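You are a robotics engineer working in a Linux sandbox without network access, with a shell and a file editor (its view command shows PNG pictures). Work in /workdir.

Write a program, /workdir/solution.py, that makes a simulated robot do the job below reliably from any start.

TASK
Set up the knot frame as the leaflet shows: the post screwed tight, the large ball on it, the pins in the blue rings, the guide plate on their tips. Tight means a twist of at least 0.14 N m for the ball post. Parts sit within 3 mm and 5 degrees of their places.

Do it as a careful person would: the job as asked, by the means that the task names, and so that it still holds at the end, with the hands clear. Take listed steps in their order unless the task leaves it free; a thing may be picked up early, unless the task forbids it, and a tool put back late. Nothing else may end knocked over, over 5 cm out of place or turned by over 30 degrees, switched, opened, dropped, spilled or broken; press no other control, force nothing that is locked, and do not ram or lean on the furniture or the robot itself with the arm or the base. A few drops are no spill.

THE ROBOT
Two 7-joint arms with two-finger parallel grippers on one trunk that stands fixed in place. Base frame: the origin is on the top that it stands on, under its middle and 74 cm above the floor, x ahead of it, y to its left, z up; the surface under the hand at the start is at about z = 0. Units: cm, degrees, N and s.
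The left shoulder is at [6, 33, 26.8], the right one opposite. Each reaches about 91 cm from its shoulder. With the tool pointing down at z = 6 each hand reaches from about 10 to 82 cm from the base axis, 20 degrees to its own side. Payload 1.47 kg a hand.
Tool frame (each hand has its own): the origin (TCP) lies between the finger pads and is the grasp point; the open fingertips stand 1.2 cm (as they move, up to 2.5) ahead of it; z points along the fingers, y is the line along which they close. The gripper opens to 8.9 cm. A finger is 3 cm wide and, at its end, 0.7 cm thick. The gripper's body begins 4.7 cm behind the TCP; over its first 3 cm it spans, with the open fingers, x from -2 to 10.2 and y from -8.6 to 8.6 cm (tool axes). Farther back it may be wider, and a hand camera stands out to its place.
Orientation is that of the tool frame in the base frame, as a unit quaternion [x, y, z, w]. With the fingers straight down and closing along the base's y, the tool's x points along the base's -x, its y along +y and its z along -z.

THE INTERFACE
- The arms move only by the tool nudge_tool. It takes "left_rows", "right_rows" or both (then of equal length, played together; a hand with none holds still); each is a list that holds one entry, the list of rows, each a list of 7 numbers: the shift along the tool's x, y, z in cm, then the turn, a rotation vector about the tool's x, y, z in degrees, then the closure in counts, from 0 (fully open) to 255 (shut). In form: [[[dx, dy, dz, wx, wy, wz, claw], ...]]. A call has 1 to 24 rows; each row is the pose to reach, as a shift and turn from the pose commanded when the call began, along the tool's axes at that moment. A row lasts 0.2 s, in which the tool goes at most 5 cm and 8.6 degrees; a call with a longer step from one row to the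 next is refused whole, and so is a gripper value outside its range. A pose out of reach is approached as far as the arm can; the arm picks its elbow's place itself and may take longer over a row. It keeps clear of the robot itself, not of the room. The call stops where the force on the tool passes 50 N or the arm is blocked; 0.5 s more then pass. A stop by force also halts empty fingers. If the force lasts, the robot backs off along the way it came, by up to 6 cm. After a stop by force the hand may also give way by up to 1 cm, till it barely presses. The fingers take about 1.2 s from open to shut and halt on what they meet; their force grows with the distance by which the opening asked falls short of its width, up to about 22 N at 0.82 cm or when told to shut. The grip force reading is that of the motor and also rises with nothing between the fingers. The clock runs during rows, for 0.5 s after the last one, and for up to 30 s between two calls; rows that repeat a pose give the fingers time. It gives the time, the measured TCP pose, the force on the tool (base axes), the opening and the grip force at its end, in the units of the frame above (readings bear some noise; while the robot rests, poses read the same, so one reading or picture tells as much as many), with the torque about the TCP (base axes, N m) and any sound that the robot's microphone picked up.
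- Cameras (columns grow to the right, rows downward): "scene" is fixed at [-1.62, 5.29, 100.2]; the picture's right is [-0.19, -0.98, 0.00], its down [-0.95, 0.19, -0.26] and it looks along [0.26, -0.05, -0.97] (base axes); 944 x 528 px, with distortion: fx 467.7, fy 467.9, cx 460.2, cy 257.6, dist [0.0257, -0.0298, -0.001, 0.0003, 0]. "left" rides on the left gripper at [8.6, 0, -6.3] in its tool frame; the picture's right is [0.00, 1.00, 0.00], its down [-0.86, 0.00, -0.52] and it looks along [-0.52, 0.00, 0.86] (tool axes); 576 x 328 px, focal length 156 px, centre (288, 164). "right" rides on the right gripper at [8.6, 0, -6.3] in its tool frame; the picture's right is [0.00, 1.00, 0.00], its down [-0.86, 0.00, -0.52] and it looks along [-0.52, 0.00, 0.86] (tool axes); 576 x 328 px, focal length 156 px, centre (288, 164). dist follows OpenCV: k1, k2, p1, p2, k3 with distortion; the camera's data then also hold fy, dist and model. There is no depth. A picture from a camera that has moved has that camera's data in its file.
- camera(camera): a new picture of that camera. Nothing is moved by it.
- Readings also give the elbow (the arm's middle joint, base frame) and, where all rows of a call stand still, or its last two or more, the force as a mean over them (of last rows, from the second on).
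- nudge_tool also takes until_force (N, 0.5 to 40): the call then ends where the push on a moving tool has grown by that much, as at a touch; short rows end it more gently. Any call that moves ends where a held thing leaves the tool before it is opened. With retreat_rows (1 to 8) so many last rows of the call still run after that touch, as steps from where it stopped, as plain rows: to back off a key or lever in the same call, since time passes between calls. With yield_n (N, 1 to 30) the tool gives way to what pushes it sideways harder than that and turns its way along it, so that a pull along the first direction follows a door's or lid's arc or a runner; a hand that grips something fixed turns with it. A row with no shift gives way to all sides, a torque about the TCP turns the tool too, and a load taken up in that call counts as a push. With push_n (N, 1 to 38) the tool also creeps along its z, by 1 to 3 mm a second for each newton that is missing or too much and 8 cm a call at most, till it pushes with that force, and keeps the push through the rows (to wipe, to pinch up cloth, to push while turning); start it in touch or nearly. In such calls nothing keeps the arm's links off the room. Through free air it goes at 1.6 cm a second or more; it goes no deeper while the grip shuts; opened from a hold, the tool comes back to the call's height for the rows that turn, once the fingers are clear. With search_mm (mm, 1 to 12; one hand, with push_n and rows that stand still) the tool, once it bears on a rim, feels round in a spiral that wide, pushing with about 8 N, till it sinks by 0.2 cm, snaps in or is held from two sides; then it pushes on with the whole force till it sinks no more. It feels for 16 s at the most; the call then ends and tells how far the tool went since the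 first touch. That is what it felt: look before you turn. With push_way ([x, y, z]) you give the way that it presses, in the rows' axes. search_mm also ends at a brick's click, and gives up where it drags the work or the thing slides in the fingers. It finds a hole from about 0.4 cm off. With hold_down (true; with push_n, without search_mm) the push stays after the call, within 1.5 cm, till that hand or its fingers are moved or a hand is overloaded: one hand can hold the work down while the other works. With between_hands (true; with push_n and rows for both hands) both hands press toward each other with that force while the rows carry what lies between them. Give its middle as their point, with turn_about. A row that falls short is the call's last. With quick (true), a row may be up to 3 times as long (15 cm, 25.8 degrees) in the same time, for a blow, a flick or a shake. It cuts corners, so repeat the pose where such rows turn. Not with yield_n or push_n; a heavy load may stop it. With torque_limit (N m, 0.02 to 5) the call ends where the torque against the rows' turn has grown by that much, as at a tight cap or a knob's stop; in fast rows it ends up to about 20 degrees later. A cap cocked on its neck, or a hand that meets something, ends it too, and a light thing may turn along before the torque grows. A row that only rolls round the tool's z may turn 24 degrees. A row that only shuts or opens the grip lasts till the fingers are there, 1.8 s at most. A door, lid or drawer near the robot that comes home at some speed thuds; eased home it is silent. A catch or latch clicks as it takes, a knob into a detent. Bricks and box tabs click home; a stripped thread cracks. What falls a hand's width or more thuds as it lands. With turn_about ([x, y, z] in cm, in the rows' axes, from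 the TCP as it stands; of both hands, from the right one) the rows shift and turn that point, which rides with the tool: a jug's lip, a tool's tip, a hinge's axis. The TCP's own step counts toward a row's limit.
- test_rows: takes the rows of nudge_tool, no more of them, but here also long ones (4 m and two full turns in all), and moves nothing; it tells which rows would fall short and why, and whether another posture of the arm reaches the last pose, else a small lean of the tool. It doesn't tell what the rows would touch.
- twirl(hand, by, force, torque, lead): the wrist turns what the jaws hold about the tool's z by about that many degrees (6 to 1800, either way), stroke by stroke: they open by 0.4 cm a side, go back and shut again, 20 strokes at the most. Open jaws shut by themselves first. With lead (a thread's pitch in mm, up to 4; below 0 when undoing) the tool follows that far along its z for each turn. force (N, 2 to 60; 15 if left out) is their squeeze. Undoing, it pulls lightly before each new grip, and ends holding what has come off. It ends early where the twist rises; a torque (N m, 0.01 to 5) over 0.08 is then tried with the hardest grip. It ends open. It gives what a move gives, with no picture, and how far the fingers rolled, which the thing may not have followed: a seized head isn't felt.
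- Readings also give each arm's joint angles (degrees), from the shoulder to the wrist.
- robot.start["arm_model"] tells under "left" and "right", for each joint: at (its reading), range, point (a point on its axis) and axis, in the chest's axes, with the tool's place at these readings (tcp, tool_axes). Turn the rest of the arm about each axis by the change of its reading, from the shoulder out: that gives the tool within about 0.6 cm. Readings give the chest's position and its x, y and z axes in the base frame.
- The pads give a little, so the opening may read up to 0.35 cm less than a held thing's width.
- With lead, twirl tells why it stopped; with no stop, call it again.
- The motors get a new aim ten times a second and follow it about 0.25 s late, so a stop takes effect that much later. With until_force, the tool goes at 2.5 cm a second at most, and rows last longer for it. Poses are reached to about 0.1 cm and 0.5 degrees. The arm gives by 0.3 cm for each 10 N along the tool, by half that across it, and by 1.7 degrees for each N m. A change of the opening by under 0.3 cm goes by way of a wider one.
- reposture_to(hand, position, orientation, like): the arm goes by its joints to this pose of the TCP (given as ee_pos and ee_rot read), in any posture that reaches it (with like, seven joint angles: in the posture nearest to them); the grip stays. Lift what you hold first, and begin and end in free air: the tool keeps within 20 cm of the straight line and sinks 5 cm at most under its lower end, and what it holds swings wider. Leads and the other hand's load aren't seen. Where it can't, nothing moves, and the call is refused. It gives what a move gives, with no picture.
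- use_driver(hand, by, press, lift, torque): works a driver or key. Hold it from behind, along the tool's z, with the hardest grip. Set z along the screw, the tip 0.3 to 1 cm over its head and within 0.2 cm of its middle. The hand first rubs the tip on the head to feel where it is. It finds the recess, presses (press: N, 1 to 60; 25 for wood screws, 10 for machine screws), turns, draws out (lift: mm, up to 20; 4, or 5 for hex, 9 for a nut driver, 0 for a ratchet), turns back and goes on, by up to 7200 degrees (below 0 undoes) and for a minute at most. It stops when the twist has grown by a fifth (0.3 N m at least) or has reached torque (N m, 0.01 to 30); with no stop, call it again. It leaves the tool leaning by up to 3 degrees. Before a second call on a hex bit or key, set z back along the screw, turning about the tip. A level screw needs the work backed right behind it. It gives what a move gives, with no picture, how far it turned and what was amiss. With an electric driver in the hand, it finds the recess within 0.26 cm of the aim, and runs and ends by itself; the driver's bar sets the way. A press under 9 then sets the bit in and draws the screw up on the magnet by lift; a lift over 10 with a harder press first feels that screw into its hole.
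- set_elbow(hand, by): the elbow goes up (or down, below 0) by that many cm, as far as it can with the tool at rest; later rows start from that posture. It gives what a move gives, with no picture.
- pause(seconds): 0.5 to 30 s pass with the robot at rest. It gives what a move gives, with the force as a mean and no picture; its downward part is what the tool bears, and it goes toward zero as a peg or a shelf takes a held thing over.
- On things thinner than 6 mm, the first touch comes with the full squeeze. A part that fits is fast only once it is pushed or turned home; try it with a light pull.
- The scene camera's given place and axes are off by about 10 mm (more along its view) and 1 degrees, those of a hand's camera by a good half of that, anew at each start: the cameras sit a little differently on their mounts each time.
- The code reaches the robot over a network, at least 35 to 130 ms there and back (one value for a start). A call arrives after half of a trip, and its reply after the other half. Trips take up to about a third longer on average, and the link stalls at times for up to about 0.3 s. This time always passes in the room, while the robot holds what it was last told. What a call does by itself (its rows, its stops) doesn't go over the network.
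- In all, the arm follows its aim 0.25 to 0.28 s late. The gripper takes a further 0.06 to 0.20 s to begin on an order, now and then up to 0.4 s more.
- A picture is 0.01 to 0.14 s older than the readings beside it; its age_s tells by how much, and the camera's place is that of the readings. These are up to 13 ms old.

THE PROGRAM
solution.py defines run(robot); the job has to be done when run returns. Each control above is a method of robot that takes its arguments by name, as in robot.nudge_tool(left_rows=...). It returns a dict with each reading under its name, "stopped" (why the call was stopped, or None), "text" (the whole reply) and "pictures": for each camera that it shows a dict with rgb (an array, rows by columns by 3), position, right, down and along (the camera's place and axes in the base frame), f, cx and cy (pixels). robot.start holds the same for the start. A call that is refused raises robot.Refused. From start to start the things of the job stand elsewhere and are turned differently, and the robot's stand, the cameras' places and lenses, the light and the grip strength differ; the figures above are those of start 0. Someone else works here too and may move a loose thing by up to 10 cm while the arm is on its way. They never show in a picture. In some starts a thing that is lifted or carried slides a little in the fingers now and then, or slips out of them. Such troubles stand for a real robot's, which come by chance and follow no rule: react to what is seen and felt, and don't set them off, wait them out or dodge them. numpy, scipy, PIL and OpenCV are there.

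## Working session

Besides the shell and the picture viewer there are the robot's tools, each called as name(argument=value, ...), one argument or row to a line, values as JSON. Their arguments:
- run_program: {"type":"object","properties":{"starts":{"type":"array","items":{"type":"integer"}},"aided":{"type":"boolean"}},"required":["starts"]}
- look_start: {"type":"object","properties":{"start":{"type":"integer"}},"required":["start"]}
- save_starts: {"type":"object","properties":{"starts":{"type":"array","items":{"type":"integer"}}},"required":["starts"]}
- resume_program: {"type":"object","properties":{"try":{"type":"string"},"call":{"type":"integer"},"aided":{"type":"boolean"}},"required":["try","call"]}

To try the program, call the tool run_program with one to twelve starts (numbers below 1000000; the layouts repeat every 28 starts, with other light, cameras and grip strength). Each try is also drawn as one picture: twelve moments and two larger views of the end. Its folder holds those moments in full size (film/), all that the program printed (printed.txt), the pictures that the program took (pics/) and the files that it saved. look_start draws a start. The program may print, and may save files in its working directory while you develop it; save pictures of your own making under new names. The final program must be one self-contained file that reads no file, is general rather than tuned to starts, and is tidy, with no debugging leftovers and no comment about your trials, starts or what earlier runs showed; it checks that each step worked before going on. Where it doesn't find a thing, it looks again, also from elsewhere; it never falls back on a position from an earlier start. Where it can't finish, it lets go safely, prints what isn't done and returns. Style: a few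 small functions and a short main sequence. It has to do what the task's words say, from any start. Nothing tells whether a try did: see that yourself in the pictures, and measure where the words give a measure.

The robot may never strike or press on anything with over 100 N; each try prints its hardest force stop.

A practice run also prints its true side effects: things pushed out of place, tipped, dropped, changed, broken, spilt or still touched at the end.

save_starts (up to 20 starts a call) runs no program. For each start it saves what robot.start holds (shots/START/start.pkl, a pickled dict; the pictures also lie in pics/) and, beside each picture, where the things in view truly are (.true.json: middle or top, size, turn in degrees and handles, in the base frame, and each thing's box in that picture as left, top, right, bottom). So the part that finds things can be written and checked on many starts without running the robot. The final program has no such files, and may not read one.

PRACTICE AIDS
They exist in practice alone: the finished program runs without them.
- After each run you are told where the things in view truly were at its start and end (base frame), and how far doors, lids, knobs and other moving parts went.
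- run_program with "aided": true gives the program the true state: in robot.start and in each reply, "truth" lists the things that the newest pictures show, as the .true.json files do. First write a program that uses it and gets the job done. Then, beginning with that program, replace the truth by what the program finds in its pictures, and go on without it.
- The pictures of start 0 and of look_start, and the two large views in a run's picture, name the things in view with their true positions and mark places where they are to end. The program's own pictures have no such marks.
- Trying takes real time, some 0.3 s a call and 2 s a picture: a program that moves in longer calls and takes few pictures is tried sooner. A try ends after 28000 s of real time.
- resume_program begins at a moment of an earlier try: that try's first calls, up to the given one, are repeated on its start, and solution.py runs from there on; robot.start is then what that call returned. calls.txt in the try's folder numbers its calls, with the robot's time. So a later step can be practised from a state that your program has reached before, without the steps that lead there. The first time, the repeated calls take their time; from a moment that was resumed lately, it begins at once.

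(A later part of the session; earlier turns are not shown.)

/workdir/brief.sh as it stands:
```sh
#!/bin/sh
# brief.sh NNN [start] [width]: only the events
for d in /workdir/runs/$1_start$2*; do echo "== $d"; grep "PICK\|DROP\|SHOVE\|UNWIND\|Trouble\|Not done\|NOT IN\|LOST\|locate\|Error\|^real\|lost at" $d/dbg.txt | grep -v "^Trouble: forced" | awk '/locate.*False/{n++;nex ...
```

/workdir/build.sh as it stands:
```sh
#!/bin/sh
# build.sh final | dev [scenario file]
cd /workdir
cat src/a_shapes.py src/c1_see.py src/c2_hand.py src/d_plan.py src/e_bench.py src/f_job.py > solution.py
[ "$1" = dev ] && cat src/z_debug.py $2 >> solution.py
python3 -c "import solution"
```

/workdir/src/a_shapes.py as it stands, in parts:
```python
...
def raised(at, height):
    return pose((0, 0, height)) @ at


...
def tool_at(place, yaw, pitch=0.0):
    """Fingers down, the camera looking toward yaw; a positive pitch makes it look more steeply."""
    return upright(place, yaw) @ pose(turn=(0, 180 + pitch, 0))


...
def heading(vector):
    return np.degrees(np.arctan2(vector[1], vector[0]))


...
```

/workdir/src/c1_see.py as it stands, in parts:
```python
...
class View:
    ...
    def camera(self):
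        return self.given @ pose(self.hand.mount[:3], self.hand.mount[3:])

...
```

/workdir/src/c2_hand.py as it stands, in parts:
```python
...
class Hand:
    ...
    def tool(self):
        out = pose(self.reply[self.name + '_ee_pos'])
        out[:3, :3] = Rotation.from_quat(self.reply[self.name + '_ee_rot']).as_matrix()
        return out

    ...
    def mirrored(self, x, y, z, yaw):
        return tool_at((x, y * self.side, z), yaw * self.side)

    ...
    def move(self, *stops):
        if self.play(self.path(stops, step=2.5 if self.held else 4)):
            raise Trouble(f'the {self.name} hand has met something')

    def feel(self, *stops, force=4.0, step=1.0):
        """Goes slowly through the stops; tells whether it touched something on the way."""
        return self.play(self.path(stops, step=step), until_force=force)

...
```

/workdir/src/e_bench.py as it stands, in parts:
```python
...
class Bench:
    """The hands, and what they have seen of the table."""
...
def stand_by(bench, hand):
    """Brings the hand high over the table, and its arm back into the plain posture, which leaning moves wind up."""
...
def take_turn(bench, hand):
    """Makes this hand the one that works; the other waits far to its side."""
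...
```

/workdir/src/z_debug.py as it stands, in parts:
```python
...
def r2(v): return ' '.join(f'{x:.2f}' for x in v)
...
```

run_program(
  starts=[140,142,143,147,148,149,150,154,156,157,163,164],
  aided=true,
)

```text
start 140: the program ran to its end; ended at 796 s after 387 calls; force stops 0; side effects: none; picture: runs/032_start140/film.png
truly, at the start (base frame, cm): pin block middle [12.5, -6.1, 1.3], turned 179.0 degrees; large core ball middle [31.6, 15.1, 1.9], turned 17.0 degrees; frame pin middle [21.5, -9.2, 6.2], turned 90.0 degrees; frame pin middle [25.0, -11.1, 6.2], turned 90.0 degrees; frame pin middle [28.6, -12.9, 6.2], turned 90.0 degrees; frame pin middle [32.1, -14.8, 6.2], turned 90.0 degrees; guide plate middle [10.8, 10.8, 0.5], turned 112.0 degrees; ball post middle [21.6, -17.6, 1.6], turned -79.0 degrees; knot frame leaflet middle [53.9, -1.8, 13.3], turned -90.0 degrees; small core ball middle [35.3, -2.9, 2.1], turned 90.0 degrees; spindle cap middle [38.8, 34.0, 0.9], turned -90.0 degrees; thumb nut middle [32.8, 35.0, 0.8], turned -90.0 degrees; red buckle tongue middle [22.9, 32.2, 0.7], turned -10.0 degrees
truly, at the end (base frame, cm): pin block middle [23.3, 4.0, 2.5], turned 180.0 degrees; large core ball middle [23.3, 4.0, 8.6], turned 27.0 degrees; frame pin middle [21.3, 2.0, 7.0], turned -177.0 degrees; frame pin middle [21.3, 6.0, 7.0], turned -149.0 degrees; frame pin middle [25.3, 2.0, 7.0], turned 121.0 degrees; frame pin middle [25.4, 6.0, 7.0], turned 123.0 degrees; guide plate middle [23.3, 4.0, 11.7], turned 90.0 degrees; ball post middle [23.3, 4.0, 5.3], turned -90.0 degrees; bobbin spindle middle [39.8, 62.6, 4.2], turned 90.0 degrees; long post middle [32.0, 78.5, 3.1], turned -95.0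 degrees; cuff loom bed middle [25.4, 60.0, 2.1], turned -90.0 degrees; orange bobbin middle [40.3, 71.5, 2.2], turned 90.0 degrees; bobbin spindle middle [39.8, 57.4, 4.2], turned 90.0 degrees; green bobbin middle [40.3, 48.5, 2.2], turned 90.0 degrees; cuff loom leaflet middle [58.6, 60.0, 13.3], turned -90.0 degrees; short post middle [32.1, 43.7, 3.1], turned 96.0 degrees

start 142: the program ran to its end; ended at 737 s after 378 calls; force stops 0; side effects: none; picture: runs/032_start142/film.png
truly, at the start (base frame, cm): pin block middle [29.4, 7.9, 1.3], turned 156.0 degrees; large core ball middle [28.3, 17.4, 1.9], turned -135.0 degrees; frame pin middle [21.5, -19.2, 6.2], turned 90.0 degrees; frame pin middle [25.0, -21.1, 6.2], turned 90.0 degrees; frame pin middle [28.6, -22.9, 6.2], turned 90.0 degrees; frame pin middle [32.1, -24.8, 6.2], turned 90.0 degrees; guide plate middle [15.6, 5.1, 0.5], turned -180.0 degrees; ball post middle [30.5, -15.8, 1.6], turned -23.0 degrees; knot frame leaflet middle [56.0, -11.0, 13.3], turned -99.0 degrees; spindle cap middle [38.8, 24.0, 0.9], turned -90.0 degrees; thumb nut middle [32.8, 25.0, 0.8], turned -90.0 degrees; small core ball middle [35.3, -12.9, 2.1], turned 90.0 degrees; short post middle [32.1, 33.7, 3.1], turned 96.0 degrees; green bobbin middle [40.3, 38.5, 2.2], turned 90.0 degrees; red buckle tongue middle [22.9, 22.2, 0.7], turned -10.0 degrees; cuff loom leaflet middle [58.7, 50.0, 13.3], turned -90.0 degrees
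truly, at the end (base frame, cm): pin block middle [23.3, -6.0, 2.5], turned 180.0 degrees; large core ball middle [23.3, -6.0, 8.6], turned 174.0 degrees; frame pin middle [21.3, -8.0, 7.0], turned 167.0 degrees; frame pin middle [21.3, -4.0, 7.0], turned -147.0 degrees; frame pin middle [25.3, -8.0, 7.0], turned 123.0 degrees; frame pin middle [25.3, -4.0, 7.0], turned 133.0 degrees; guide plate middle [23.3, -6.0, 11.7], turned -180.0 degrees; ball post middle [23.3, -6.0, 5.3], turned -36.0 degrees; long post middle [32.0, 68.5, 3.1], turned -95.0 degrees; orange bobbin middle [40.3, 61.5, 2.2], turned 90.0 degrees; bobbin spindle middle [39.8, 52.6, 4.2], turned 90.0 degrees; cuff loom bed middle [25.4, 50.0, 2.1], turned -90.0 degrees; bobbin spindle middle [39.8, 47.4, 4.2], turned 90.0 degrees; white sample bracelet middle [24.3, 97.3, 0.9], turned -58.0 degrees

start 143: the program ran to its end; ended at 751 s after 369 calls; force stops 0; side effects: none; picture: runs/032_start143/film.png
truly, at the start (base frame, cm): pin block middle [37.2, 19.8, 1.3], turned -88.0 degrees; large core ball middle [15.5, 29.5, 1.9], turned -168.0 degrees; frame pin middle [26.5, -9.2, 6.2], turned 90.0 degrees; frame pin middle [30.0, -11.0, 6.2], turned 90.0 degrees; frame pin middle [33.6, -12.9, 6.2], turned 90.0 degrees; frame pin middle [37.1, -14.8, 6.2], turned 90.0 degrees; guide plate middle [17.2, 17.3, 0.5], turned 117.0 degrees; ball post middle [30.4, 14.8, 1.6], turned 10.0 degrees; thumb nut middle [37.8, 35.0, 0.8], turned -90.0 degrees; spindle cap middle [43.8, 34.0, 0.9], turned -90.0 degrees; red buckle tongue middle [27.9, 32.2, 0.7], turned -10.0 degrees; short post middle [37.1, 43.7, 3.1], turned 96.0 degrees; small core ball middle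 [40.3, -2.9, 2.1], turned 90.0 degrees; knot frame leaflet middle [56.0, 0.8, 13.3], turned -96.0 degrees; green bobbin middle [45.3, 48.5, 2.2], turned 90.0 degrees; bobbin spindle middle [44.8, 57.4, 4.2], turned 90.0 degrees
truly, at the end (base frame, cm): pin block middle [28.3, 4.0, 2.5], turned 0.0 degrees; large core ball middle [28.3, 4.0, 8.6], turned 102.0 degrees; frame pin middle [26.3, 2.0, 7.0], turned 77.0 degrees; frame pin middle [26.3, 6.0, 7.0], turned 32.0 degrees; frame pin middle [30.3, 2.0, 7.0], turned 122.0 degrees; frame pin middle [30.3, 6.0, 7.0], turned 98.0 degrees; guide plate middle [28.3, 4.0, 11.7], turned 90.0 degrees; ball post middle [28.3, 4.0, 5.3], turned 24.0 degrees; cuff loom bed middle [30.4, 60.0, 2.1], turned -90.0 degrees; long post middle [37.0, 78.5, 3.1], turned -95.0 degrees; bobbin spindle middle [44.8, 62.6, 4.2], turned 90.0 degrees; orange bobbin middle [45.3, 71.5, 2.2], turned 90.0 degrees; bobbin spindle middle [44.8, 57.4, 4.2], turned 90.0 degrees; green bobbin middle [45.3, 48.5, 2.2], turned 90.0 degrees; short post middle [37.1, 43.7, 3.1], turned 96.0 degrees

start 147: the program ran to its end; ended at 699 s after 335 calls; force stops 0; side effects: none; picture: runs/032_start147/film.png
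truly, at the start (base frame, cm): pin block middle [28.3, 20.8, 1.3], turned -113.0 degrees; large core ball middle [33.4, -6.0, 1.9], turned -110.0 degrees; frame pin middle [26.5, -9.2, 6.2], turned 90.0 degrees; frame pin middle [30.0, -11.0, 6.2], turned 90.0 degrees; frame pin middle [33.6, -12.9, 6.2], turned 90.0 degrees; frame pin middle [37.1, -14.8, 6.2], turned 90.0 degrees; guide plate middle [14.3, 22.9, 0.5], turned -161.0 degrees; ball post middle [17.7, -9.1, 1.6], turned -14.0 degrees; small core ball middle [40.3, -2.9, 2.1], turned 90.0 degrees; knot frame leaflet middle [55.9, 2.6, 13.3], turned -96.0 degrees; spindle cap middle [43.8, 34.0, 0.9], turned -90.0 degrees; thumb nut middle [37.8, 35.0, 0.8], turned -90.0 degrees; red buckle tongue middle [27.9, 32.2, 0.7], turned -10.0 degrees; short post middle [37.1, 43.7, 3.1], turned 96.0 degrees; green bobbin middle [45.3, 48.5, 2.2], turned 90.0 degrees
truly, at the end (base frame, cm): pin block middle [28.3, 4.0, 2.5], turned -90.0 degrees; large core ball middle [28.3, 4.0, 8.6], turned 147.0 degrees; frame pin middle [26.3, 2.0, 7.0], turned 77.0 degrees; frame pin middle [26.3, 6.0, 7.0], turned 32.0 degrees; frame pin middle [30.3, 2.0, 7.0], turned 121.0 degrees; frame pin middle [30.3, 6.0, 7.0], turned 99.0 degrees; guide plate middle [28.4, 4.0, 11.7], turned 180.0 degrees; ball post middle [28.3, 4.0, 5.3], turned -7.0 degrees; cuff loom bed middle [30.4, 60.0, 2.1], turned -90.0 degrees; long post middle [37.0, 78.5, 3.1], turned -95.0 degrees; bobbin spindle middle [44.8, 62.6, 4.2], turned 90.0 degrees; orange bobbin middle [45.3, 71.5, 2.2], turned 90.0 degrees; bobbin spindle middle [44.8, 57.4, 4.2], turned 90.0 degrees; green bobbin middle [45.3, 48.5, 2.2], turned 90.0 degrees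; short post middle [37.1, 43.7, 3.1], turned 96.0 degrees

start 148: the program ran to its end; ended at 759 s after 372 calls; force stops 0; side effects: none; picture: runs/032_start148/film.png
truly, at the start (base frame, cm): pin block middle [17.6, 18.7, 1.3], turned -30.0 degrees; large core ball middle [15.2, 26.8, 1.9], turned -70.0 degrees; frame pin middle [21.5, -9.2, 6.2], turned 90.0 degrees; frame pin middle [25.0, -11.1, 6.2], turned 90.0 degrees; frame pin middle [28.6, -12.9, 6.2], turned 90.0 degrees; frame pin middle [32.1, -14.8, 6.2], turned 90.0 degrees; guide plate middle [34.5, 28.1, 0.5], turned -81.0 degrees; ball post middle [4.5, 8.8, 1.6], turned -152.0 degrees; knot frame leaflet middle [51.7, -4.9, 13.3], turned -101.0 degrees; small core ball middle [35.3, -2.9, 2.1], turned 90.0 degrees; spindle cap middle [38.8, 34.0, 0.9], turned -90.0 degrees; thumb nut middle [32.8, 35.0, 0.8], turned -90.0 degrees; short post middle [32.1, 43.6, 3.1], turned 96.0 degrees; red buckle tongue middle [22.9, 32.2, 0.7], turned -10.0 degrees; green bobbin middle [40.3, 48.5, 2.2], turned 90.0 degrees; bobbin spindle middle [39.8, 57.4, 4.2], turned 90.0 degrees
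truly, at the end (base frame, cm): pin block middle [23.3, 4.0, 2.5], turned 0.0 degrees; large core ball middle [23.3, 4.0, 8.6], turned -66.0 degrees; frame pin middle [21.3, 2.0, 7.0], turned 78.0 degrees; frame pin middle [21.3, 6.0, 7.0], turned 35.0 degrees; frame pin middle [25.3, 2.0, 7.0], turned 122.0 degrees; frame pin middle [25.3, 6.0, 7.0], turned 98.0 degrees; guide plate middle [23.4, 3.9, 11.7], turned -90.0 degrees; ball post middle [23.3, 4.0, 5.3], turned 160.0 degrees; bobbin spindle middle [39.8, 62.6, 4.2], turned 90.0 degrees; long post middle [32.0, 78.5, 3.1], turned -95.0 degrees; cuff loom bed middle [25.4, 60.0, 2.1], turned -90.0 degrees; orange bobbin middle [40.3, 71.5, 2.2], turned 90.0 degrees; bobbin spindle middle [39.8, 57.4, 4.2], turned 90.0 degrees; green bobbin middle [40.3, 48.5, 2.2], turned 90.0 degrees; cuff loom leaflet middle [58.7, 60.0, 13.3], turned -90.0 degrees; short post middle [32.1, 43.6, 3.1], turned 96.0 degrees

start 149: the program ran to its end; ended at 733 s after 342 calls; force stops 0; side effects: none; picture: runs/032_start149/film.png
truly, at the start (base frame, cm): pin block middle [17.8, -21.2, 1.3], turned -162.0 degrees; large core ball middle [26.7, -35.5, 1.9], turned 162.0 degrees; frame pin middle [26.5, -24.2, 6.2], turned 90.0 degrees; frame pin middle [30.0, -26.1, 6.2], turned 90.0 degrees; frame pin middle [33.6, -27.9, 6.2], turned 90.0 degrees; frame pin middle [37.1, -29.8, 6.2], turned 90.0 degrees; guide plate middle [42.2, 7.0, 0.5], turned 76.0 degrees; ball post middle [14.7, -6.1, 1.6], turned 88.0 degrees; knot frame leaflet middle [58.6, -1.1, 13.3], turned -89.0 degrees; small core ball middle [40.3, -17.9, 2.1], turned 90.0 degrees; spindle cap middle [43.8, 19.0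, 0.9], turned -90.0 degrees; red buckle tongue middle [27.9, 17.2, 0.7], turned -10.0 degrees; thumb nut middle [37.8, 20.0, 0.8], turned -90.0 degrees; short post middle [37.1, 28.6, 3.1], turned 96.0 degrees
truly, at the end (base frame, cm): pin block middle [28.3, -11.0, 2.5], turned -180.0 degrees; large core ball middle [28.3, -11.0, 8.6], turned -105.0 degrees; frame pin middle [26.3, -9.0, 7.0], turned 153.0 degrees; frame pin middle [26.3, -13.0, 7.0], turned -147.0 degrees; frame pin middle [30.3, -9.0, 7.0], turned 123.0 degrees; frame pin middle [30.3, -13.0, 7.0], turned 124.0 degrees; guide plate middle [28.3, -10.9, 11.7], turned 0.0 degrees; ball post middle [28.3, -11.0, 5.3], turned 45.0 degrees; long post middle [37.0, 63.5, 3.1], turned -95.0 degrees; orange bobbin middle [45.3, 56.5, 2.2], turned 90.0 degrees; cuff loom bed middle [30.4, 45.0, 2.1], turned -90.0 degrees; bobbin spindle middle [44.8, 47.6, 4.2], turned 90.0 degrees; bobbin spindle middle [44.8, 42.4, 4.2], turned 90.0 degrees

start 150: the program ran to its end; ended at 696 s after 342 calls; force stops 0; side effects: none; picture: runs/032_start150/film.png
truly, at the start (base frame, cm): pin block middle [13.4, -2.1, 1.3], turned 46.0 degrees; large core ball middle [14.1, 9.0, 1.9], turned 12.0 degrees; frame pin middle [26.5, -9.2, 6.2], turned 90.0 degrees; frame pin middle [30.0, -11.0, 6.2], turned 90.0 degrees; frame pin middle [33.6, -12.9, 6.2], turned 90.0 degrees; frame pin middle [37.1, -14.8, 6.2], turned 90.0 degrees; guide plate middle [36.7, 16.3, 0.5], turned -162.0 degrees; ball post middle [23.7, 15.3, 1.6], turned 59.0 degrees; knot frame leaflet middle [57.1, -5.2, 13.3], turned -99.0 degrees; spindle cap middle [43.8, 34.0, 0.9], turned -90.0 degrees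; thumb nut middle [37.8, 35.0, 0.8], turned -90.0 degrees; small core ball middle [40.3, -2.9, 2.1], turned 90.0 degrees; red buckle tongue middle [27.9, 32.2, 0.7], turned -10.0 degrees; short post middle [37.1, 43.7, 3.1], turned 96.0 degrees; green bobbin middle [45.3, 48.5, 2.2], turned 90.0 degrees; bobbin spindle middle [44.8, 57.4, 4.2], turned 90.0 degrees
truly, at the end (base frame, cm): pin block middle [28.3, 4.0, 2.5], turned 0.0 degrees; large core ball middle [28.3, 4.0, 8.6], turned 37.0 degrees; frame pin middle [26.3, 2.0, 7.0], turned 78.0 degrees; frame pin middle [26.3, 6.1, 7.0], turned 33.0 degrees; frame pin middle [30.3, 2.0, 7.0], turned 122.0 degrees; frame pin middle [30.3, 6.0, 7.0], turned 100.0 degrees; guide plate middle [28.3, 4.0, 11.7], turned 180.0 degrees; ball post middle [28.3, 4.0, 5.3], turned 59.0 degrees; cuff loom bed middle [30.4, 60.0, 2.1], turned -90.0 degrees; long post middle [37.0, 78.5, 3.1], turned -95.0 degrees; bobbin spindle middle [44.8, 62.6, 4.2], turned 90.0 degrees; orange bobbin middle [45.3, 71.5, 2.2], turned 90.0 degrees; bobbin spindle middle [44.8, 57.4, 4.2], turned 90.0 degrees; green bobbin middle [45.3, 48.5, 2.2], turned 90.0 degrees; short post middle [37.1, 43.7, 3.1], turned 96.0 degrees

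start 154: the program ran to its end; ended at 823 s after 421 calls; force stops 0; side effects: none; picture: runs/032_start154/film.png
truly, at the start (base frame, cm): pin block middle [20.3, 9.4, 1.3], turned 178.0 degrees; large core ball middle [26.3, -6.7, 3.1], turned 49.0 degrees; frame pin middle [26.5, -14.2, 6.2], turned 90.0 degrees; frame pin middle [30.0, -16.0, 6.2], turned 90.0 degrees; frame pin middle [33.6, -17.9, 6.2], turned 90.0 degrees; frame pin middle [37.1, -19.8, 6.2], turned 90.0 degrees; guide plate middle [38.3, 13.2, 0.5], turned -156.0 degrees; ball post middle [41.5, 25.0, 1.6], turned 25.0 degrees; small core ball middle [40.3, -7.9, 2.1], turned 90.0 degrees; knot frame leaflet middle [58.9, 3.0, 13.3], turned -101.0 degrees; thumb nut middle [37.8, 30.0, 0.8], turned -90.0 degrees; red buckle tongue middle [27.9, 27.2, 0.7], turned -10.0 degrees; spindle cap middle [43.8, 29.0, 0.9], turned -90.0 degrees; short post middle [37.1, 38.7, 3.1], turned 96.0 degrees; green bobbin middle [45.3, 43.5, 2.2], turned 90.0 degrees
truly, at the end (base frame, cm): pin block middle [28.3, -1.0, 2.5], turned 180.0 degrees; large core ball middle [28.3, -1.0, 8.6], turned 130.0 degrees; frame pin middle [26.3, 1.0, 7.0], turned 77.0 degrees; frame pin middle [26.3, -3.0, 7.0], turned 33.0 degrees; frame pin middle [30.3, 1.0, 7.0], turned 123.0 degrees; frame pin middle [30.3, -3.0, 7.0], turned 123.0 degrees; guide plate middle [28.3, -1.0, 11.7], turned -180.0 degrees; ball post middle [28.3, -1.0, 5.3], turned -14.0 degrees; long post middle [37.0, 73.5, 3.1], turned -95.0 degrees; cuff loom bed middle [30.4, 55.0, 2.1], turned -90.0 degrees; orange bobbin middle [45.3, 66.5, 2.2], turned 90.0 degrees; bobbin spindle middle [44.8, 57.6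, 4.2], turned 90.0 degrees; bobbin spindle middle [44.8, 52.4, 4.2], turned 90.0 degrees

start 156: the program ran to its end; ended at 775 s after 374 calls; force stops 0; side effects: none; picture: runs/032_start156/film.png
truly, at the start (base frame, cm): pin block middle [12.8, 5.9, 1.3], turned -68.0 degrees; large core ball middle [32.3, 21.0, 1.9], turned -9.0 degrees; frame pin middle [21.5, -4.2, 6.2], turned 90.0 degrees; frame pin middle [25.0, -6.1, 6.2], turned 90.0 degrees; frame pin middle [28.6, -7.9, 6.2], turned 90.0 degrees; frame pin middle [32.1, -9.8, 6.2], turned 90.0 degrees; guide plate middle [15.5, 20.1, 0.5], turned -95.0 degrees; ball post middle [23.4, 30.2, 1.6], turned -122.0 degrees; knot frame leaflet middle [50.8, 2.8, 13.3], turned -92.0 degrees; spindle cap middle [38.8, 39.0, 0.9], turned -90.0 degrees; thumb nut middle [32.8, 40.0, 0.8], turned -90.0 degrees; small core ball middle [35.3, 2.1, 2.1], turned 90.0 degrees; red buckle tongue middle [22.9, 37.2, 0.7], turned -10.0 degrees; short post middle [32.1, 48.7, 3.1], turned 96.0 degrees; green bobbin middle [40.3, 53.5, 2.2], turned 90.0 degrees
truly, at the end (base frame, cm): pin block middle [23.3, 9.0, 2.5], turned -90.0 degrees; large core ball middle [23.3, 9.0, 8.6], turned -34.0 degrees; frame pin middle [21.3, 11.0, 7.0], turned 78.0 degrees; frame pin middle [21.3, 7.0, 7.0], turned 33.0 degrees; frame pin middle [25.3, 11.0, 7.0], turned 123.0 degrees; frame pin middle [25.3, 7.0, 7.0], turned 88.0 degrees; guide plate middle [23.3, 9.0, 11.7], turned -90.0 degrees; ball post middle [23.3, 9.0, 5.3], turned -133.0 degrees; bobbin spindle middle [39.8, 67.6, 4.2], turned 90.0 degrees; cuff loom bed middle [25.4, 65.0, 2.1], turned -90.0 degrees; bobbin spindle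 middle [39.8, 62.4, 4.2], turned 90.0 degrees; orange bobbin middle [40.3, 76.5, 2.2], turned 90.0 degrees; long post middle [32.0, 83.5, 3.1], turned -95.0 degrees; green bobbin middle [40.3, 53.5, 2.2], turned 90.0 degrees; short post middle [32.1, 48.7, 3.1], turned 96.0 degrees; cuff loom leaflet middle [58.6, 65.0, 13.3], turned -90.0 degrees

start 157: the program ran to its end; ended at 992 s after 501 calls; force stops 0; side effects: none; picture: runs/032_start157/film.png
truly, at the start (base frame, cm): pin block middle [7.9, 9.8, 1.3], turned 136.0 degrees; large core ball middle [20.7, -23.9, 1.9], turned 104.0 degrees; frame pin middle [21.5, -19.2, 6.2], turned 90.0 degrees; frame pin middle [25.0, -21.1, 6.2], turned 90.0 degrees; frame pin middle [28.6, -22.9, 6.2], turned 90.0 degrees; frame pin middle [32.1, -24.8, 6.2], turned 90.0 degrees; guide plate middle [12.2, -12.1, 0.5], turned 34.0 degrees; ball post middle [27.0, 12.2, 1.6], turned 57.0 degrees; knot frame leaflet middle [56.0, 0.7, 13.3], turned -90.0 degrees; small core ball middle [35.3, -12.9, 2.1], turned 90.0 degrees; spindle cap middle [38.8, 24.0, 0.9], turned -90.0 degrees; thumb nut middle [32.8, 25.0, 0.8], turned -90.0 degrees; red buckle tongue middle [22.9, 22.2, 0.7], turned -10.0 degrees
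truly, at the end (base frame, cm): pin block middle [23.3, -6.0, 2.5], turned 90.0 degrees; large core ball middle [21.6, -23.4, 1.9], turned 160.0 degrees; frame pin middle [21.7, -19.7, 6.1], turned 91.0 degrees; frame pin middle [25.0, -21.1, 6.2], turned 90.0 degrees; frame pin middle [28.6, -22.9, 6.2], turned 90.0 degrees; frame pin middle [32.1, -24.8, 6.2], turned 90.0 degrees; guide plate middle [12.2, -12.1, 0.5], turned 34.0 degrees; ball post middle [23.3, -6.0, 5.3], turned 20.0 degrees; long post middle [32.0, 68.5, 3.1], turned -95.0 degrees; orange bobbin middle [40.3, 61.5, 2.2], turned 90.0 degrees; bobbin spindle middle [39.8, 52.6, 4.2], turned 90.0 degrees; cuff loom bed middle [25.4, 50.0, 2.1], turned -90.0 degrees; bobbin spindle middle [39.8, 47.4, 4.2], turned 90.0 degrees

start 163: the program ran to its end; ended at 1018 s after 524 calls; force stops 0; side effects: none; picture: runs/032_start163/film.png
truly, at the start (base frame, cm): pin block middle [5.6, -17.7, 1.3], turned -78.0 degrees; large core ball middle [18.6, -6.1, 3.1], turned 35.0 degrees; frame pin middle [16.5, -14.2, 6.2], turned 90.0 degrees; frame pin middle [20.0, -16.1, 6.2], turned 90.0 degrees; frame pin middle [23.6, -17.9, 6.2], turned 90.0 degrees; frame pin middle [27.1, -19.8, 6.2], turned 90.0 degrees; guide plate middle [20.1, 13.7, 0.5], turned 158.0 degrees; ball post middle [17.0, -28.2, 1.6], turned 73.0 degrees; knot frame leaflet middle [50.2, 3.2, 13.3], turned -100.0 degrees; small core ball middle [30.3, -7.9, 2.1], turned 90.0 degrees; spindle cap middle [33.8, 29.0, 0.9], turned -90.0 degrees
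truly, at the end (base frame, cm): pin block middle [18.3, -1.0, 2.5], turned 180.0 degrees; large core ball middle [18.3, -1.0, 8.6], turned 45.0 degrees; frame pin middle [16.3, -2.9, 7.0], turned 32.0 degrees; frame pin middle [20.3, -3.0, 7.0], turned 136.0 degrees; frame pin middle [16.3, 1.1, 7.0], turned -148.0 degrees; frame pin middle [20.3, 1.0, 7.0], turned 133.0 degrees; guide plate middle [18.4, -0.9, 11.7], turned 180.0 degrees; ball post middle [18.3, -1.0, 5.3], turned 111.0 degrees; long post middle [27.0, 73.5, 3.1], turned -95.0 degrees; orange bobbin middle [35.3, 66.5, 2.2], turned 90.0 degrees; bobbin spindle middle [34.8, 57.6, 4.2], turned 90.0 degrees; bobbin spindle middle [34.8, 52.4, 4.2], turned 90.0 degrees; cuff loom bed middle [20.4, 55.0, 2.1], turned -90.0 degrees; cuff loom leaflet middle [53.6, 55.0, 13.3], turned -90.0 degrees; green bobbin middle [35.3, 43.5, 2.2], turned 90.0 degrees

start 164: the program ran to its end; ended at 718 s after 343 calls; force stops 0; side effects: none; picture: runs/032_start164/film.png
truly, at the start (base frame, cm): pin block middle [14.9, 6.6, 1.3], turned 121.0 degrees; large core ball middle [25.6, -3.9, 1.9], turned 114.0 degrees; frame pin middle [16.5, -19.2, 6.2], turned 90.0 degrees; frame pin middle [20.0, -21.1, 6.2], turned 90.0 degrees; frame pin middle [23.6, -22.9, 6.2], turned 90.0 degrees; frame pin middle [27.1, -24.8, 6.2], turned 90.0 degrees; guide plate middle [27.0, 8.8, 0.5], turned -74.0 degrees; ball post middle [8.6, -0.5, 1.6], turned -67.0 degrees; knot frame leaflet middle [45.3, -10.0, 13.3], turned -89.0 degrees; small core ball middle [30.3, -12.9, 2.1], turned 90.0 degrees; spindle cap middle [33.8, 24.0, 0.9], turned -90.0 degrees; thumb nut middle [27.8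, 25.0, 0.8], turned -90.0 degrees; red buckle tongue middle [17.9, 22.2, 0.7], turned -10.0 degrees; short post middle [27.1, 33.7, 3.1], turned 96.0 degrees; green bobbin middle [35.3, 38.5, 2.2], turned 90.0 degrees
truly, at the end (base frame, cm): pin block middle [18.3, -6.0, 2.5], turned 90.0 degrees; large core ball middle [18.3, -6.0, 8.6], turned 170.0 degrees; frame pin middle [16.3, -8.0, 7.0], turned -178.0 degrees; frame pin middle [16.3, -4.0, 7.0], turned -148.0 degrees; frame pin middle [20.3, -8.0, 7.0], turned 122.0 degrees; frame pin middle [20.3, -4.0, 7.0], turned 134.0 degrees; guide plate middle [18.2, -5.9, 11.7], turned -90.0 degrees; ball post middle [18.3, -6.0, 5.3], turned -38.0 degrees; cuff loom bed middle [20.4, 50.0, 2.1], turned -90.0 degrees; cuff loom leaflet middle [53.7, 50.0, 13.3], turned -90.0 degrees
```

```bash
cd /workdir && grep -v "unreach\|UNWIND\|signs" runs/032_start157/dbg.txt | cut -c1-220 | sed -n '8,100p'
```

```text
[176 v20] PICK pin block at 10.60 5.19 1.25 left yaw -132 lean -0,-15 open 8.2 room 0.7 real 166
[200 v25]   ease to 23.31 -5.98 2.45 yaw 180 lean 0,-15
[211 v25]     stop 23.59 -5.95 4.35 aim 23.61 -5.95 4.15 F [1.5, 0.7, 0.5] gap 5.6 
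[211 v25]   ends -0.00 0.02 0.05
[232 v28]   confirm3 pin block 0.92 moved 0.06 err -0.03 0.04 -0.02 yaw 0.2
[232 v28] PICK ball post at 26.96 12.25 1.60 left yaw 150 lean 0,0 open 4.8 room 3.0 real 204
[260 v33]   ease to 23.31 -5.98 5.80 yaw 125 lean 0,-1
[265 v33]     stop 23.42 -6.12 8.16 aim 23.39 -6.07 7.29 F [-0.5, 0.9, 0.1] gap 2.18 
[272 v33]     stop 23.33 -6.02 7.44 aim 23.37 -6.04 7.29 F [-0.5, -0.4, 0.3] gap 2.18 
[272 v33]   ends -0.05 0.04 -0.00
[294 v36] PICK ball post at 23.32 -5.99 5.79 left yaw 114 lean 0,-0 open 3.6 room 1.5 real 246
[373 v39]   twirl False None
[417 v39]   twirl True the twist at the wrist rose to the torque asked for
[437 v42]   confirm3 ball post 0.96 moved 0.49 err 0.00 0.02 -0.01
[451 v42] SHOVE large ball 20.72 -23.95 1.90
[472 v42]   shoved False
Trouble: there is no way to get the large ball on the post
[527 v48]   locate large ball True [0.85, 0.85, -0.03, 0.85] 20.72 -23.86 1.90 tilt 0 err 0.02 0.04 0.00 0.3s
[539 v51]   locate large ball True [0.84, 0.84, 0.84, -0.07, 0.84] 20.74 -23.88 1.90 tilt 0 err 0.04 0.02 0.00 0.4s
[539 v51] SHOVE large ball 20.74 -23.88 1.90
[558 v51]     lost at 19.11 -29.31 6.64 aim 18.19 -27.99 3.07 gap 0.01 
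Trouble: the right hand does not get where it should
[592 v57]   locate large ball True [0.84, 0.84, -0.03, 0.84] 20.70 -23.88 1.90 tilt 0 err 0.00 0.02 -0.00 0.3s
[613 v60]   locate large ball True [0.8, 0.8, -0.07, 0.8] 20.72 -23.89 1.90 tilt 0 err 0.02 0.01 -0.00 0.3s
[613 v60] SHOVE large ball 20.72 -23.89 1.90
[636 v60]     stop 20.64 -26.79 3.03 aim 22.35 -25.47 3.07 F [-0.7, -3.1, -0.1] gap 0.0 
[639 v60]   shoved True
[679 v66]   locate large ball True [0.84, 0.84, -0.05, 0.84] 21.09 -23.78 1.90 tilt 0 err -0.01 0.02 -0.00 0.3s
[694 v69]   locate large ball True [0.73, 0.73, -0.07, 0.73] 21.11 -23.80 1.90 tilt 0 err 0.01 0.00 -0.00 0.2s
[694 v69] SHOVE large ball 21.11 -23.80 1.90
[710 v69]     stop 20.43 -26.84 3.00 aim 22.62 -25.48 3.07 F [-0.4, -2.6, 1.4] gap 0.0 
[713 v69]   shoved True
[754 v75]   locate large ball True [0.84, 0.84, -0.01, 0.84] 21.68 -23.38 1.90 tilt 0 err 0.08 0.02 -0.00 0.4s
[767 v78]   locate large ball True [0.86, 0.86, -0.08, 0.86] 21.69 -23.44 1.90 tilt 0 err 0.09 -0.04 0.00 0.4s
[767 v78] SHOVE large ball 21.69 -23.44 1.90
[774 v78]   shoved False
Trouble: there is no way to get the large ball on the post
[807 v84]   locate large ball True [0.84, 0.84, 0.26, 0.84, -0.01, 0.84] 21.66 -23.38 1.90 tilt 0 err 0.06 0.02 0.00 0.4s
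[819 v87]   locate large ball True [0.86, 0.86, -0.07, 0.86] 21.68 -23.42 1.90 tilt 0 err 0.08 -0.02 0.00 0.4s
[819 v87] SHOVE large ball 21.68 -23.42 1.90
[819 v87]   shoved False
Trouble: there is no way to get the large ball on the post
[852 v93]   locate large ball True [0.84, 0.84, 0.24, -0.0, 0.84] 21.68 -23.39 1.90 tilt 0 err 0.08 0.01 0.00 0.3s
[874 v96]   locate large ball True [0.85, 0.85, -0.07, 0.85] 21.67 -23.42 1.90 tilt 0 err 0.07 -0.02 0.00 0.3s
[874 v96] SHOVE large ball 21.67 -23.42 1.90
[880 v96]   shoved False
Trouble: there is no way to get the large ball on the post
[913 v102]   locate large ball True [0.84, 0.84, 0.24, 0.21, 0.84, -0.04, 0.84] 21.71 -23.41 1.90 tilt 0 err 0.11 -0.01 0.00 0.4s
[925 v105]   locate large ball True [0.85, 0.85, -0.07, 0.85] 21.66 -23.44 1.90 tilt 0 err 0.06 -0.04 0.00 0.3s
[925 v105] SHOVE large ball 21.66 -23.44 1.90
[925 v105]   shoved False
Trouble: there is no way to get the large ball on the post
[964 v111]   locate large ball True [0.84, 0.84, -0.03, 0.84] 21.70 -23.37 1.90 tilt 0 err 0.10 0.03 -0.00 0.3s
[977 v114]   locate large ball True [0.85, 0.85, -0.08, 0.85] 21.67 -23.43 1.90 tilt 0 err 0.07 -0.03 0.00 0.3s
[977 v114] SHOVE large ball 21.67 -23.43 1.90
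[977 v114]   shoved False
Trouble: there is no way to get the large ball on the post
Not done: the large ball on the post
Not done: the pins in the blue rings
Not done: the guide plate on their tips
real 674
```

```bash
cd /workdir && ./brief.sh 032 163 200; grep -c unreach runs/032_*/dbg.txt; grep -H Trouble runs/032_*/dbg.txt | grep -v start157 | cut -c1-200
```

```text
== /workdir/runs/032_start163
   (3 not found)
[192]   locate pin block 5.59 -17.7 1.25 tilt 0 err -0.01 -0.04 -0.05 yaw -0.1
[192] PICK large ball at 18.6 -6.07 3.09 left yaw 135 lean 0,0 room 1.0
[254]   locate large ball 32.0 9.91 1.90 tilt 0 err 0.04 0.01 0
[268] PICK pin block at 5.59 -17.7 1.25 right yaw 12 lean -0,15 room 1.9
[316]   UNWIND right [103. -67. -37. 130. -36. 108.  43.] [ 26. -42.  -1. 134.  -0.  88.  -5.] True
[336] PICK ball post at 16.9 -28.2 1.60 right yaw 180 lean 0,-15 room 2.9
[377]   UNWIND right [ 92. -61. -36. 131. -31. 102.  36.] [ 26. -42.  -0. 134.  -0.  88.  -5.] True
[397] PICK ball post at 18.3 -1.01 5.82 right yaw -111 lean -0,-0 room 1.5
[530] PICK large ball at 32.0 9.91 1.90 right yaw -120 lean 0,0 room 3.0
[581] PICK pin at 16.4 -14.2 6.15 right yaw -30 lean 0,0 room 2.5
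[639] PICK pin at 20.0 -16.1 6.15 right yaw 150 lean 0,0 room 2.5
[659]     lost at 24.4 -10.6 23.6 aim 16.3 1.10 16.8 gap 0.0  16 (right hand): the held thing left the tool; the commanded pose is now the measured
Trouble: the pin is not in the fingers
[690]   locate pin 22.6 -13.1 5.75 tilt 0 err 0 -0.14 -0.05
   (1 not found)
[737]   locate pin 15.9 -0.86 5.91 tilt 40 err -0.39 2.14 -1.09 tilt 39.5/0
[737] SHOVE pin 15.9 -0.86 5.91
[737] PICK pin at 23.5 -18.0 6.15 right yaw 150 lean 0,0 room 2.5
[837]   locate pin 22.5 -13.0 5.75 tilt 0 err -0.03 -0.04 -0.05
[837] PICK pin at 22.5 -13.0 5.75 right yaw 180 lean 0,0 room 3.0
[894] PICK pin at 27.0 -19.8 6.15 right yaw -135 lean 0,0 room 3.0
[952] PICK guide plate at 20.0 13.7 0.50 right yaw -112 lean -0,15 room 2.7
real 656
runs/032_start140/dbg.txt:0
runs/032_start142/dbg.txt:0
runs/032_start143/dbg.txt:1
runs/032_start147/dbg.txt:0
runs/032_start148/dbg.txt:3
runs/032_start149/dbg.txt:0
runs/032_start150/dbg.txt:0
runs/032_start154/dbg.txt:0
runs/032_start156/dbg.txt:0
runs/032_start157/dbg.txt:29
runs/032_start163/dbg.txt:0
runs/032_start164/dbg.txt:0
runs/032_start140/dbg.txt:Trouble: the ball post does not lie as it did
runs/032_start142/dbg.txt:Trouble: something is in the way to the ball post
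runs/032_start143/dbg.txt:Trouble: the pin block does not lie as it did
runs/032_start148/dbg.txt:Trouble: the left hand does not get where it should
runs/032_start154/dbg.txt:Trouble: the ball post does not lie as it did
runs/032_start156/dbg.txt:Trouble: the pin block does not lie as it did
runs/032_start163/dbg.txt:Trouble: the pin is not in the fingers
```

```bash
cd /workdir
cat > scen/probe.py <<'EOF'

def scenario(robot):
    b=Bench(robot)
    for hand in sorted(b.hands, key=lambda h: h.side * h.tool[1, 3]):
        hand.move(raised(hand.tool, max(0, 33 - hand.tool[2, 3])), hand.mirrored(40, 36, 35, 40))
    h=b.hands[0]; take_turn(b,h); stand_by(b,h)
    n=np.array([-np.sin(np.radians(28)),-np.cos(np.radians(28)),0]); u=np.array([np.cos(np.radians(28)),-np.sin(np.radians(28)),0])
    def pin():
        T=[t for t in robot.camera(camera='scene')['truth'] if t['name']=='frame pin']
        t=max(T,key=lambda t:t['centre'][0]); return np.array(t['centre']),t['tilt']
    p0,_=pin(); print(p0)
    probes=[(x,0) for x in (2.8,3.3,3.8,4.3,4.8,5.5,6.2,7,7.7,8.4,9.5,10.5,11.3,12)]+[(5.5,1.2),(5.5,2.2),(7,1.2),(9.5,1.3),(9.5,1.9),(9.5,2.5),(3.3,3),(3.3,5),(2.5,5),(2.5,6)]
    probes+=[(x,0) for x in (-2.5,-2.9,-3.3,-3.8,-4.3,-5,-5.7,-6.4)]+[(-4.8,1.2),(-4.8,2),(-4.8,2.7),(-4.8,3.4)]
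    for x,y in probes:
        yaw=heading(n) if x>0 else heading(-n)
        place=p0*(1,1,0)+abs(x)*n+y*u
        h.move(raised(h.tool,16-h.tool[2,3]),tool_at(place+16*Z,yaw),tool_at(place+9*Z,yaw))
        t=h.feel(tool_at(place+(3.7 if abs(x)<3.5 else 1.6)*Z,yaw),force=1.5,step=.15)
        F=h.reply['left_ft_force']; p,tl=pin()
        print(x,y,'touch' if t else 'free','h %.2f'%(11.9-h.tool[2,3]),F,'pin',r2(p-p0),tl)
EOF
./build.sh dev scen/probe.py; grep -A12 "SHOVE large" runs/019_start17/dbg.txt | cut -c1-200 | head -30; grep "unreach" runs/032_start157/dbg.txt | head -16;  sed -n 1,8p runs/032_start157/dbg.txt | cut -c1-200
```

```text
[452 v34] SHOVE large ball 20.68 -23.96 1.90
[467 v34]     unreachable left 4 19.83 -25.41 3.07 77 [ -0. -25.]
[494 v34]   shoved True
[524 v40]   locate large ball True [0.71, 0.71, -0.0] 15.28 -20.99 1.90 tilt 0 err -0.02 0.01 0.00 0.4s
[553 v43]   locate large ball True [0.85, 0.85, 0.85] 15.26 -21.01 1.90 tilt 0 err -0.04 -0.01 0.00 0.3s
[553 v43]     unreachable left 4 15.26 -21.01 3.39 -135 [0. 0.]
[553 v43]     unreachable left 4 15.26 -21.01 3.39 -120 [0. 0.]
[553 v43]     unreachable left 3 14.89 -20.91 3.34 -15 [ -0. -15.]
[553 v43]     unreachable left 3 14.87 -21.01 3.34 0 [ -0. -15.]
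[553 v43]     unreachable left 5 14.54 -20.82 3.41 165 [ 0. 30.]
[553 v43]     unreachable left 5 14.24 -20.74 3.35 165 [-0. 45.]
[553 v43]     unreachable left 3 14.54 -20.82 3.41 -15 [ -0. -30.]
[553 v43]     unreachable left 4 15.26 -21.01 3.39 165 [0. 0.]
[451 v42]     unreachable right 3 20.72 -25.00 3.35 -90 [ 0. 45.]
[451 v42]     unreachable right 3 20.72 -25.00 3.35 -90 [ 0. 45.]
[451 v42]     unreachable right 3 20.72 -25.00 3.35 -90 [ 0. 45.]
[451 v42]     unreachable right 3 20.72 -25.00 3.35 -90 [ 0. 45.]
[451 v42]     unreachable right 3 20.72 -25.00 3.35 -90 [ 0. 45.]
[458 v42]     unreachable right 4 20.05 -26.11 3.07 86 [ -0. -25.]
[472 v42]     unreachable left 4 21.61 -24.64 3.07 116 [  0. -25.]
[539 v51]     unreachable right 4 20.74 -24.94 3.35 -90 [ 0. 45.]
[539 v51]     unreachable right 4 20.74 -24.94 3.35 -90 [ 0. 45.]
[539 v51]     unreachable right 4 20.74 -24.94 3.35 -90 [ 0. 45.]
[539 v51]     unreachable right 4 20.74 -24.94 3.35 -90 [ 0. 45.]
[539 v51]     unreachable right 4 20.74 -24.94 3.35 -90 [ 0. 45.]
[547 v51]     unreachable right 5 20.28 -26.10 3.07 91 [  0. -25.]
[613 v60]     unreachable right 4 20.72 -24.94 3.35 -90 [ 0. 45.]
[613 v60]     unreachable right 4 20.72 -24.94 3.35 -90 [ 0. 45.]
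[613 v60]     unreachable right 4 20.72 -24.94 3.35 -90 [ 0. 45.]
[92 v12] SURVEY -0.31 -0.59 -1.24 -0.22 0.56 -0.28 | 0.05 -0.22 0.99 -1.03 -0.15 -0.61 |
    base .04 -.03 -.00 yaw -.0;  rack .01 -.06 -.00 yaw .0; block .02 .09 -.05 yaw .4;  post -.04 .05;  ball .02 -.05; plate -.07 .03 yaw .2;
[117 v12] PICK pin block at 7.92 9.89 1.25 left yaw -134 lean 0,0 open 8.2 room 0.5 real 128
[128 v14]   confirm1 pin block 0.01 LOST err -2.60 4.62 -0.05 yaw -0.6
Trouble: the pin block does not lie as it did
[154 v17]   locate pin block True [0.77, 0.77, 0.77, 0.35, 0.26, 0.25, -0.07, 0.06] 10.64 5.19 1.25 tilt 0 err 0.04 -0.01 -0.05 yaw 0.7 3.0s
[176 v20]   locate pin block True [0.85, 0.85, 0.85, 0.23, 0.14, 0.38, -0.07, 0.85] 10.60 5.19 1.25 tilt 0 err 0.00 -0.01 -0.05 yaw 0.5 3.1s
[176 v20] PICK pin block at 10.60 5.19 1.25 left yaw -132 lean -0,-15 open 8.2 room 0.7 real 166
```

run_program(
  starts=[112],
  aided=true,
)

```text
start 112: the program ran to its end; ended at 534 s after 173 calls; force stops 0; side effects: none; picture: runs/033_start112/film.png
truly, at the start (base frame, cm): pin block middle [12.5, -6.1, 1.3], turned 179.0 degrees; large core ball middle [31.6, 15.1, 1.9], turned 17.0 degrees; frame pin middle [21.5, -9.2, 6.2], turned 90.0 degrees; frame pin middle [25.0, -11.1, 6.2], turned 90.0 degrees; frame pin middle [28.6, -12.9, 6.2], turned 90.0 degrees; frame pin middle [32.1, -14.8, 6.2], turned 90.0 degrees; guide plate middle [10.8, 10.8, 0.5], turned 112.0 degrees; ball post middle [21.6, -17.6, 1.6], turned -79.0 degrees; knot frame leaflet middle [53.9, -1.8, 13.3], turned -90.0 degrees; small core ball middle [35.3, -2.9, 2.1], turned 90.0 degrees; spindle cap middle [38.8, 34.0, 0.9], turned -90.0 degrees; thumb nut middle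 [32.8, 35.0, 0.8], turned -90.0 degrees; red buckle tongue middle [22.9, 32.2, 0.7], turned -10.0 degrees
truly, at the end (base frame, cm): pin block middle [12.5, -6.1, 1.3], turned 179.0 degrees; large core ball middle [31.6, 15.1, 1.9], turned 17.0 degrees; frame pin middle [21.5, -9.2, 6.2], turned 90.0 degrees; frame pin middle [25.0, -11.1, 6.2], turned 90.0 degrees; frame pin middle [28.9, -12.8, 6.2], turned 90.0 degrees; frame pin middle [32.7, -14.6, 6.1], turned 95.0 degrees; guide plate middle [10.8, 10.8, 0.5], turned 112.0 degrees; ball post middle [21.6, -17.6, 1.6], turned -79.0 degrees; small core ball middle [35.3, -2.9, 2.1], turned 90.0 degrees; knot frame leaflet middle [53.9, -1.8, 13.3], turned -90.0 degrees
```

```bash
cd /workdir && cat runs/033_start112/dbg.txt | grep -v "stop " | cut -c1-150
```

```text
[ 32.1 -14.8   6.2]
2.8 0 touch h 4.69 [0.2, 0.0, 1.0] pin 0.00 0.00 0.00 0
3.3 0 free h 8.19 [0.3, -1.2, -0.1] pin 0.00 0.00 0.00 0
3.8 0 free h 10.21 [1.0, 0.2, -0.1] pin 0.20 0.30 0.00 4
4.3 0 free h 10.34 [0.5, 0.1, 0.5] pin 0.20 0.30 0.00 4
4.8 0 touch h 10.21 [0.4, 0.7, 0.3] pin 0.20 0.30 -0.10 4
5.5 0 touch h 9.77 [0.0, -0.5, 1.0] pin 0.20 0.30 -0.10 4
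6.2 0 free h 10.41 [0.2, 0.1, -0.1] pin 0.50 0.20 -0.10 6
7 0 touch h 7.59 [0.2, 0.1, 0.6] pin 0.50 0.20 -0.10 6
7.7 0 touch h 7.09 [-0.6, 0.3, -0.6] pin 0.50 0.20 -0.10 6
8.4 0 touch h 6.71 [-0.4, 0.3, 0.4] pin 0.60 0.20 -0.10 7
9.5 0 touch h 7.96 [0.2, 0.0, -0.3] pin 0.60 0.20 -0.10 8
10.5 0 free h 10.27 [-0.6, 0.2, 1.1] pin 0.60 0.20 -0.10 7
11.3 0 free h 10.27 [0.8, 0.0, 0.4] pin 0.60 0.20 -0.10 7
12 0 free h 10.34 [-0.4, -0.4, 0.5] pin 0.60 0.20 -0.10 7
5.5 1.2 free h 10.36 [-0.7, 1.1, -0.3] pin 0.40 0.30 0.00 6
5.5 2.2 free h 10.28 [0.2, 0.4, 0.4] pin 0.60 0.20 -0.10 7
7 1.2 touch h 7.62 [-0.2, -0.2, 0.1] pin 0.60 0.20 -0.10 7
9.5 1.3 touch h 8.10 [-1.0, 0.1, -0.2] pin 0.60 0.20 -0.10 8
9.5 1.9 touch h 8.12 [-0.1, -1.3, 0.6] pin 0.60 0.20 -0.10 8
9.5 2.5 free h 10.24 [-0.6, 0.7, -0.7] pin 0.60 0.20 -0.10 7
3.3 3 free h 8.20 [0.1, -0.5, -0.1] pin 0.60 0.20 -0.10 7
3.3 5 free h 8.16 [0.0, 0.5, 0.8] pin 0.60 0.20 -0.10 7
2.5 5 free h 8.18 [0.3, -0.4, 1.0] pin 0.60 0.20 -0.10 7
2.5 6 free h 8.18 [0.4, -0.7, 0.2] pin 0.40 0.30 0.00 6
-2.5 0 free h 8.21 [-0.1, 0.3, -0.6] pin 0.40 0.30 -0.10 6
-2.9 0 free h 8.14 [0.2, 0.3, -0.3] pin 0.40 0.30 0.00 6
-3.3 0 free h 8.20 [0.0, 0.6, 0.2] pin 0.40 0.20 -0.10 6
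-3.8 0 touch h 8.17 [-0.4, 0.3, 0.1] pin 0.50 0.20 -0.10 6
-4.3 0 touch h 8.21 [-0.7, -0.6, 0.2] pin 0.60 0.20 -0.10 7
-5 0 touch h 9.68 [0.2, -0.3, 0.6] pin 0.60 0.20 -0.10 7
-5.7 0 free h 10.23 [-0.7, -0.4, -0.4] pin 0.60 0.20 -0.10 7
-6.4 0 free h 10.36 [-0.1, 0.5, 0.2] pin 0.60 0.20 -0.10 7
-4.8 1.2 touch h 9.69 [0.1, -0.7, -0.5] pin 0.60 0.20 -0.10 8
-4.8 2 touch h 9.69 [-0.2, -0.7, 0.5] pin 0.60 0.20 -0.10 8
-4.8 2.7 touch h 9.71 [0.5, 0.6, 0.0] pin 0.60 0.20 -0.10 7
-4.8 3.4 free h 10.33 [0.6, -0.1, -0.8] pin 0.60 0.20 -0.10 8
real 268
```

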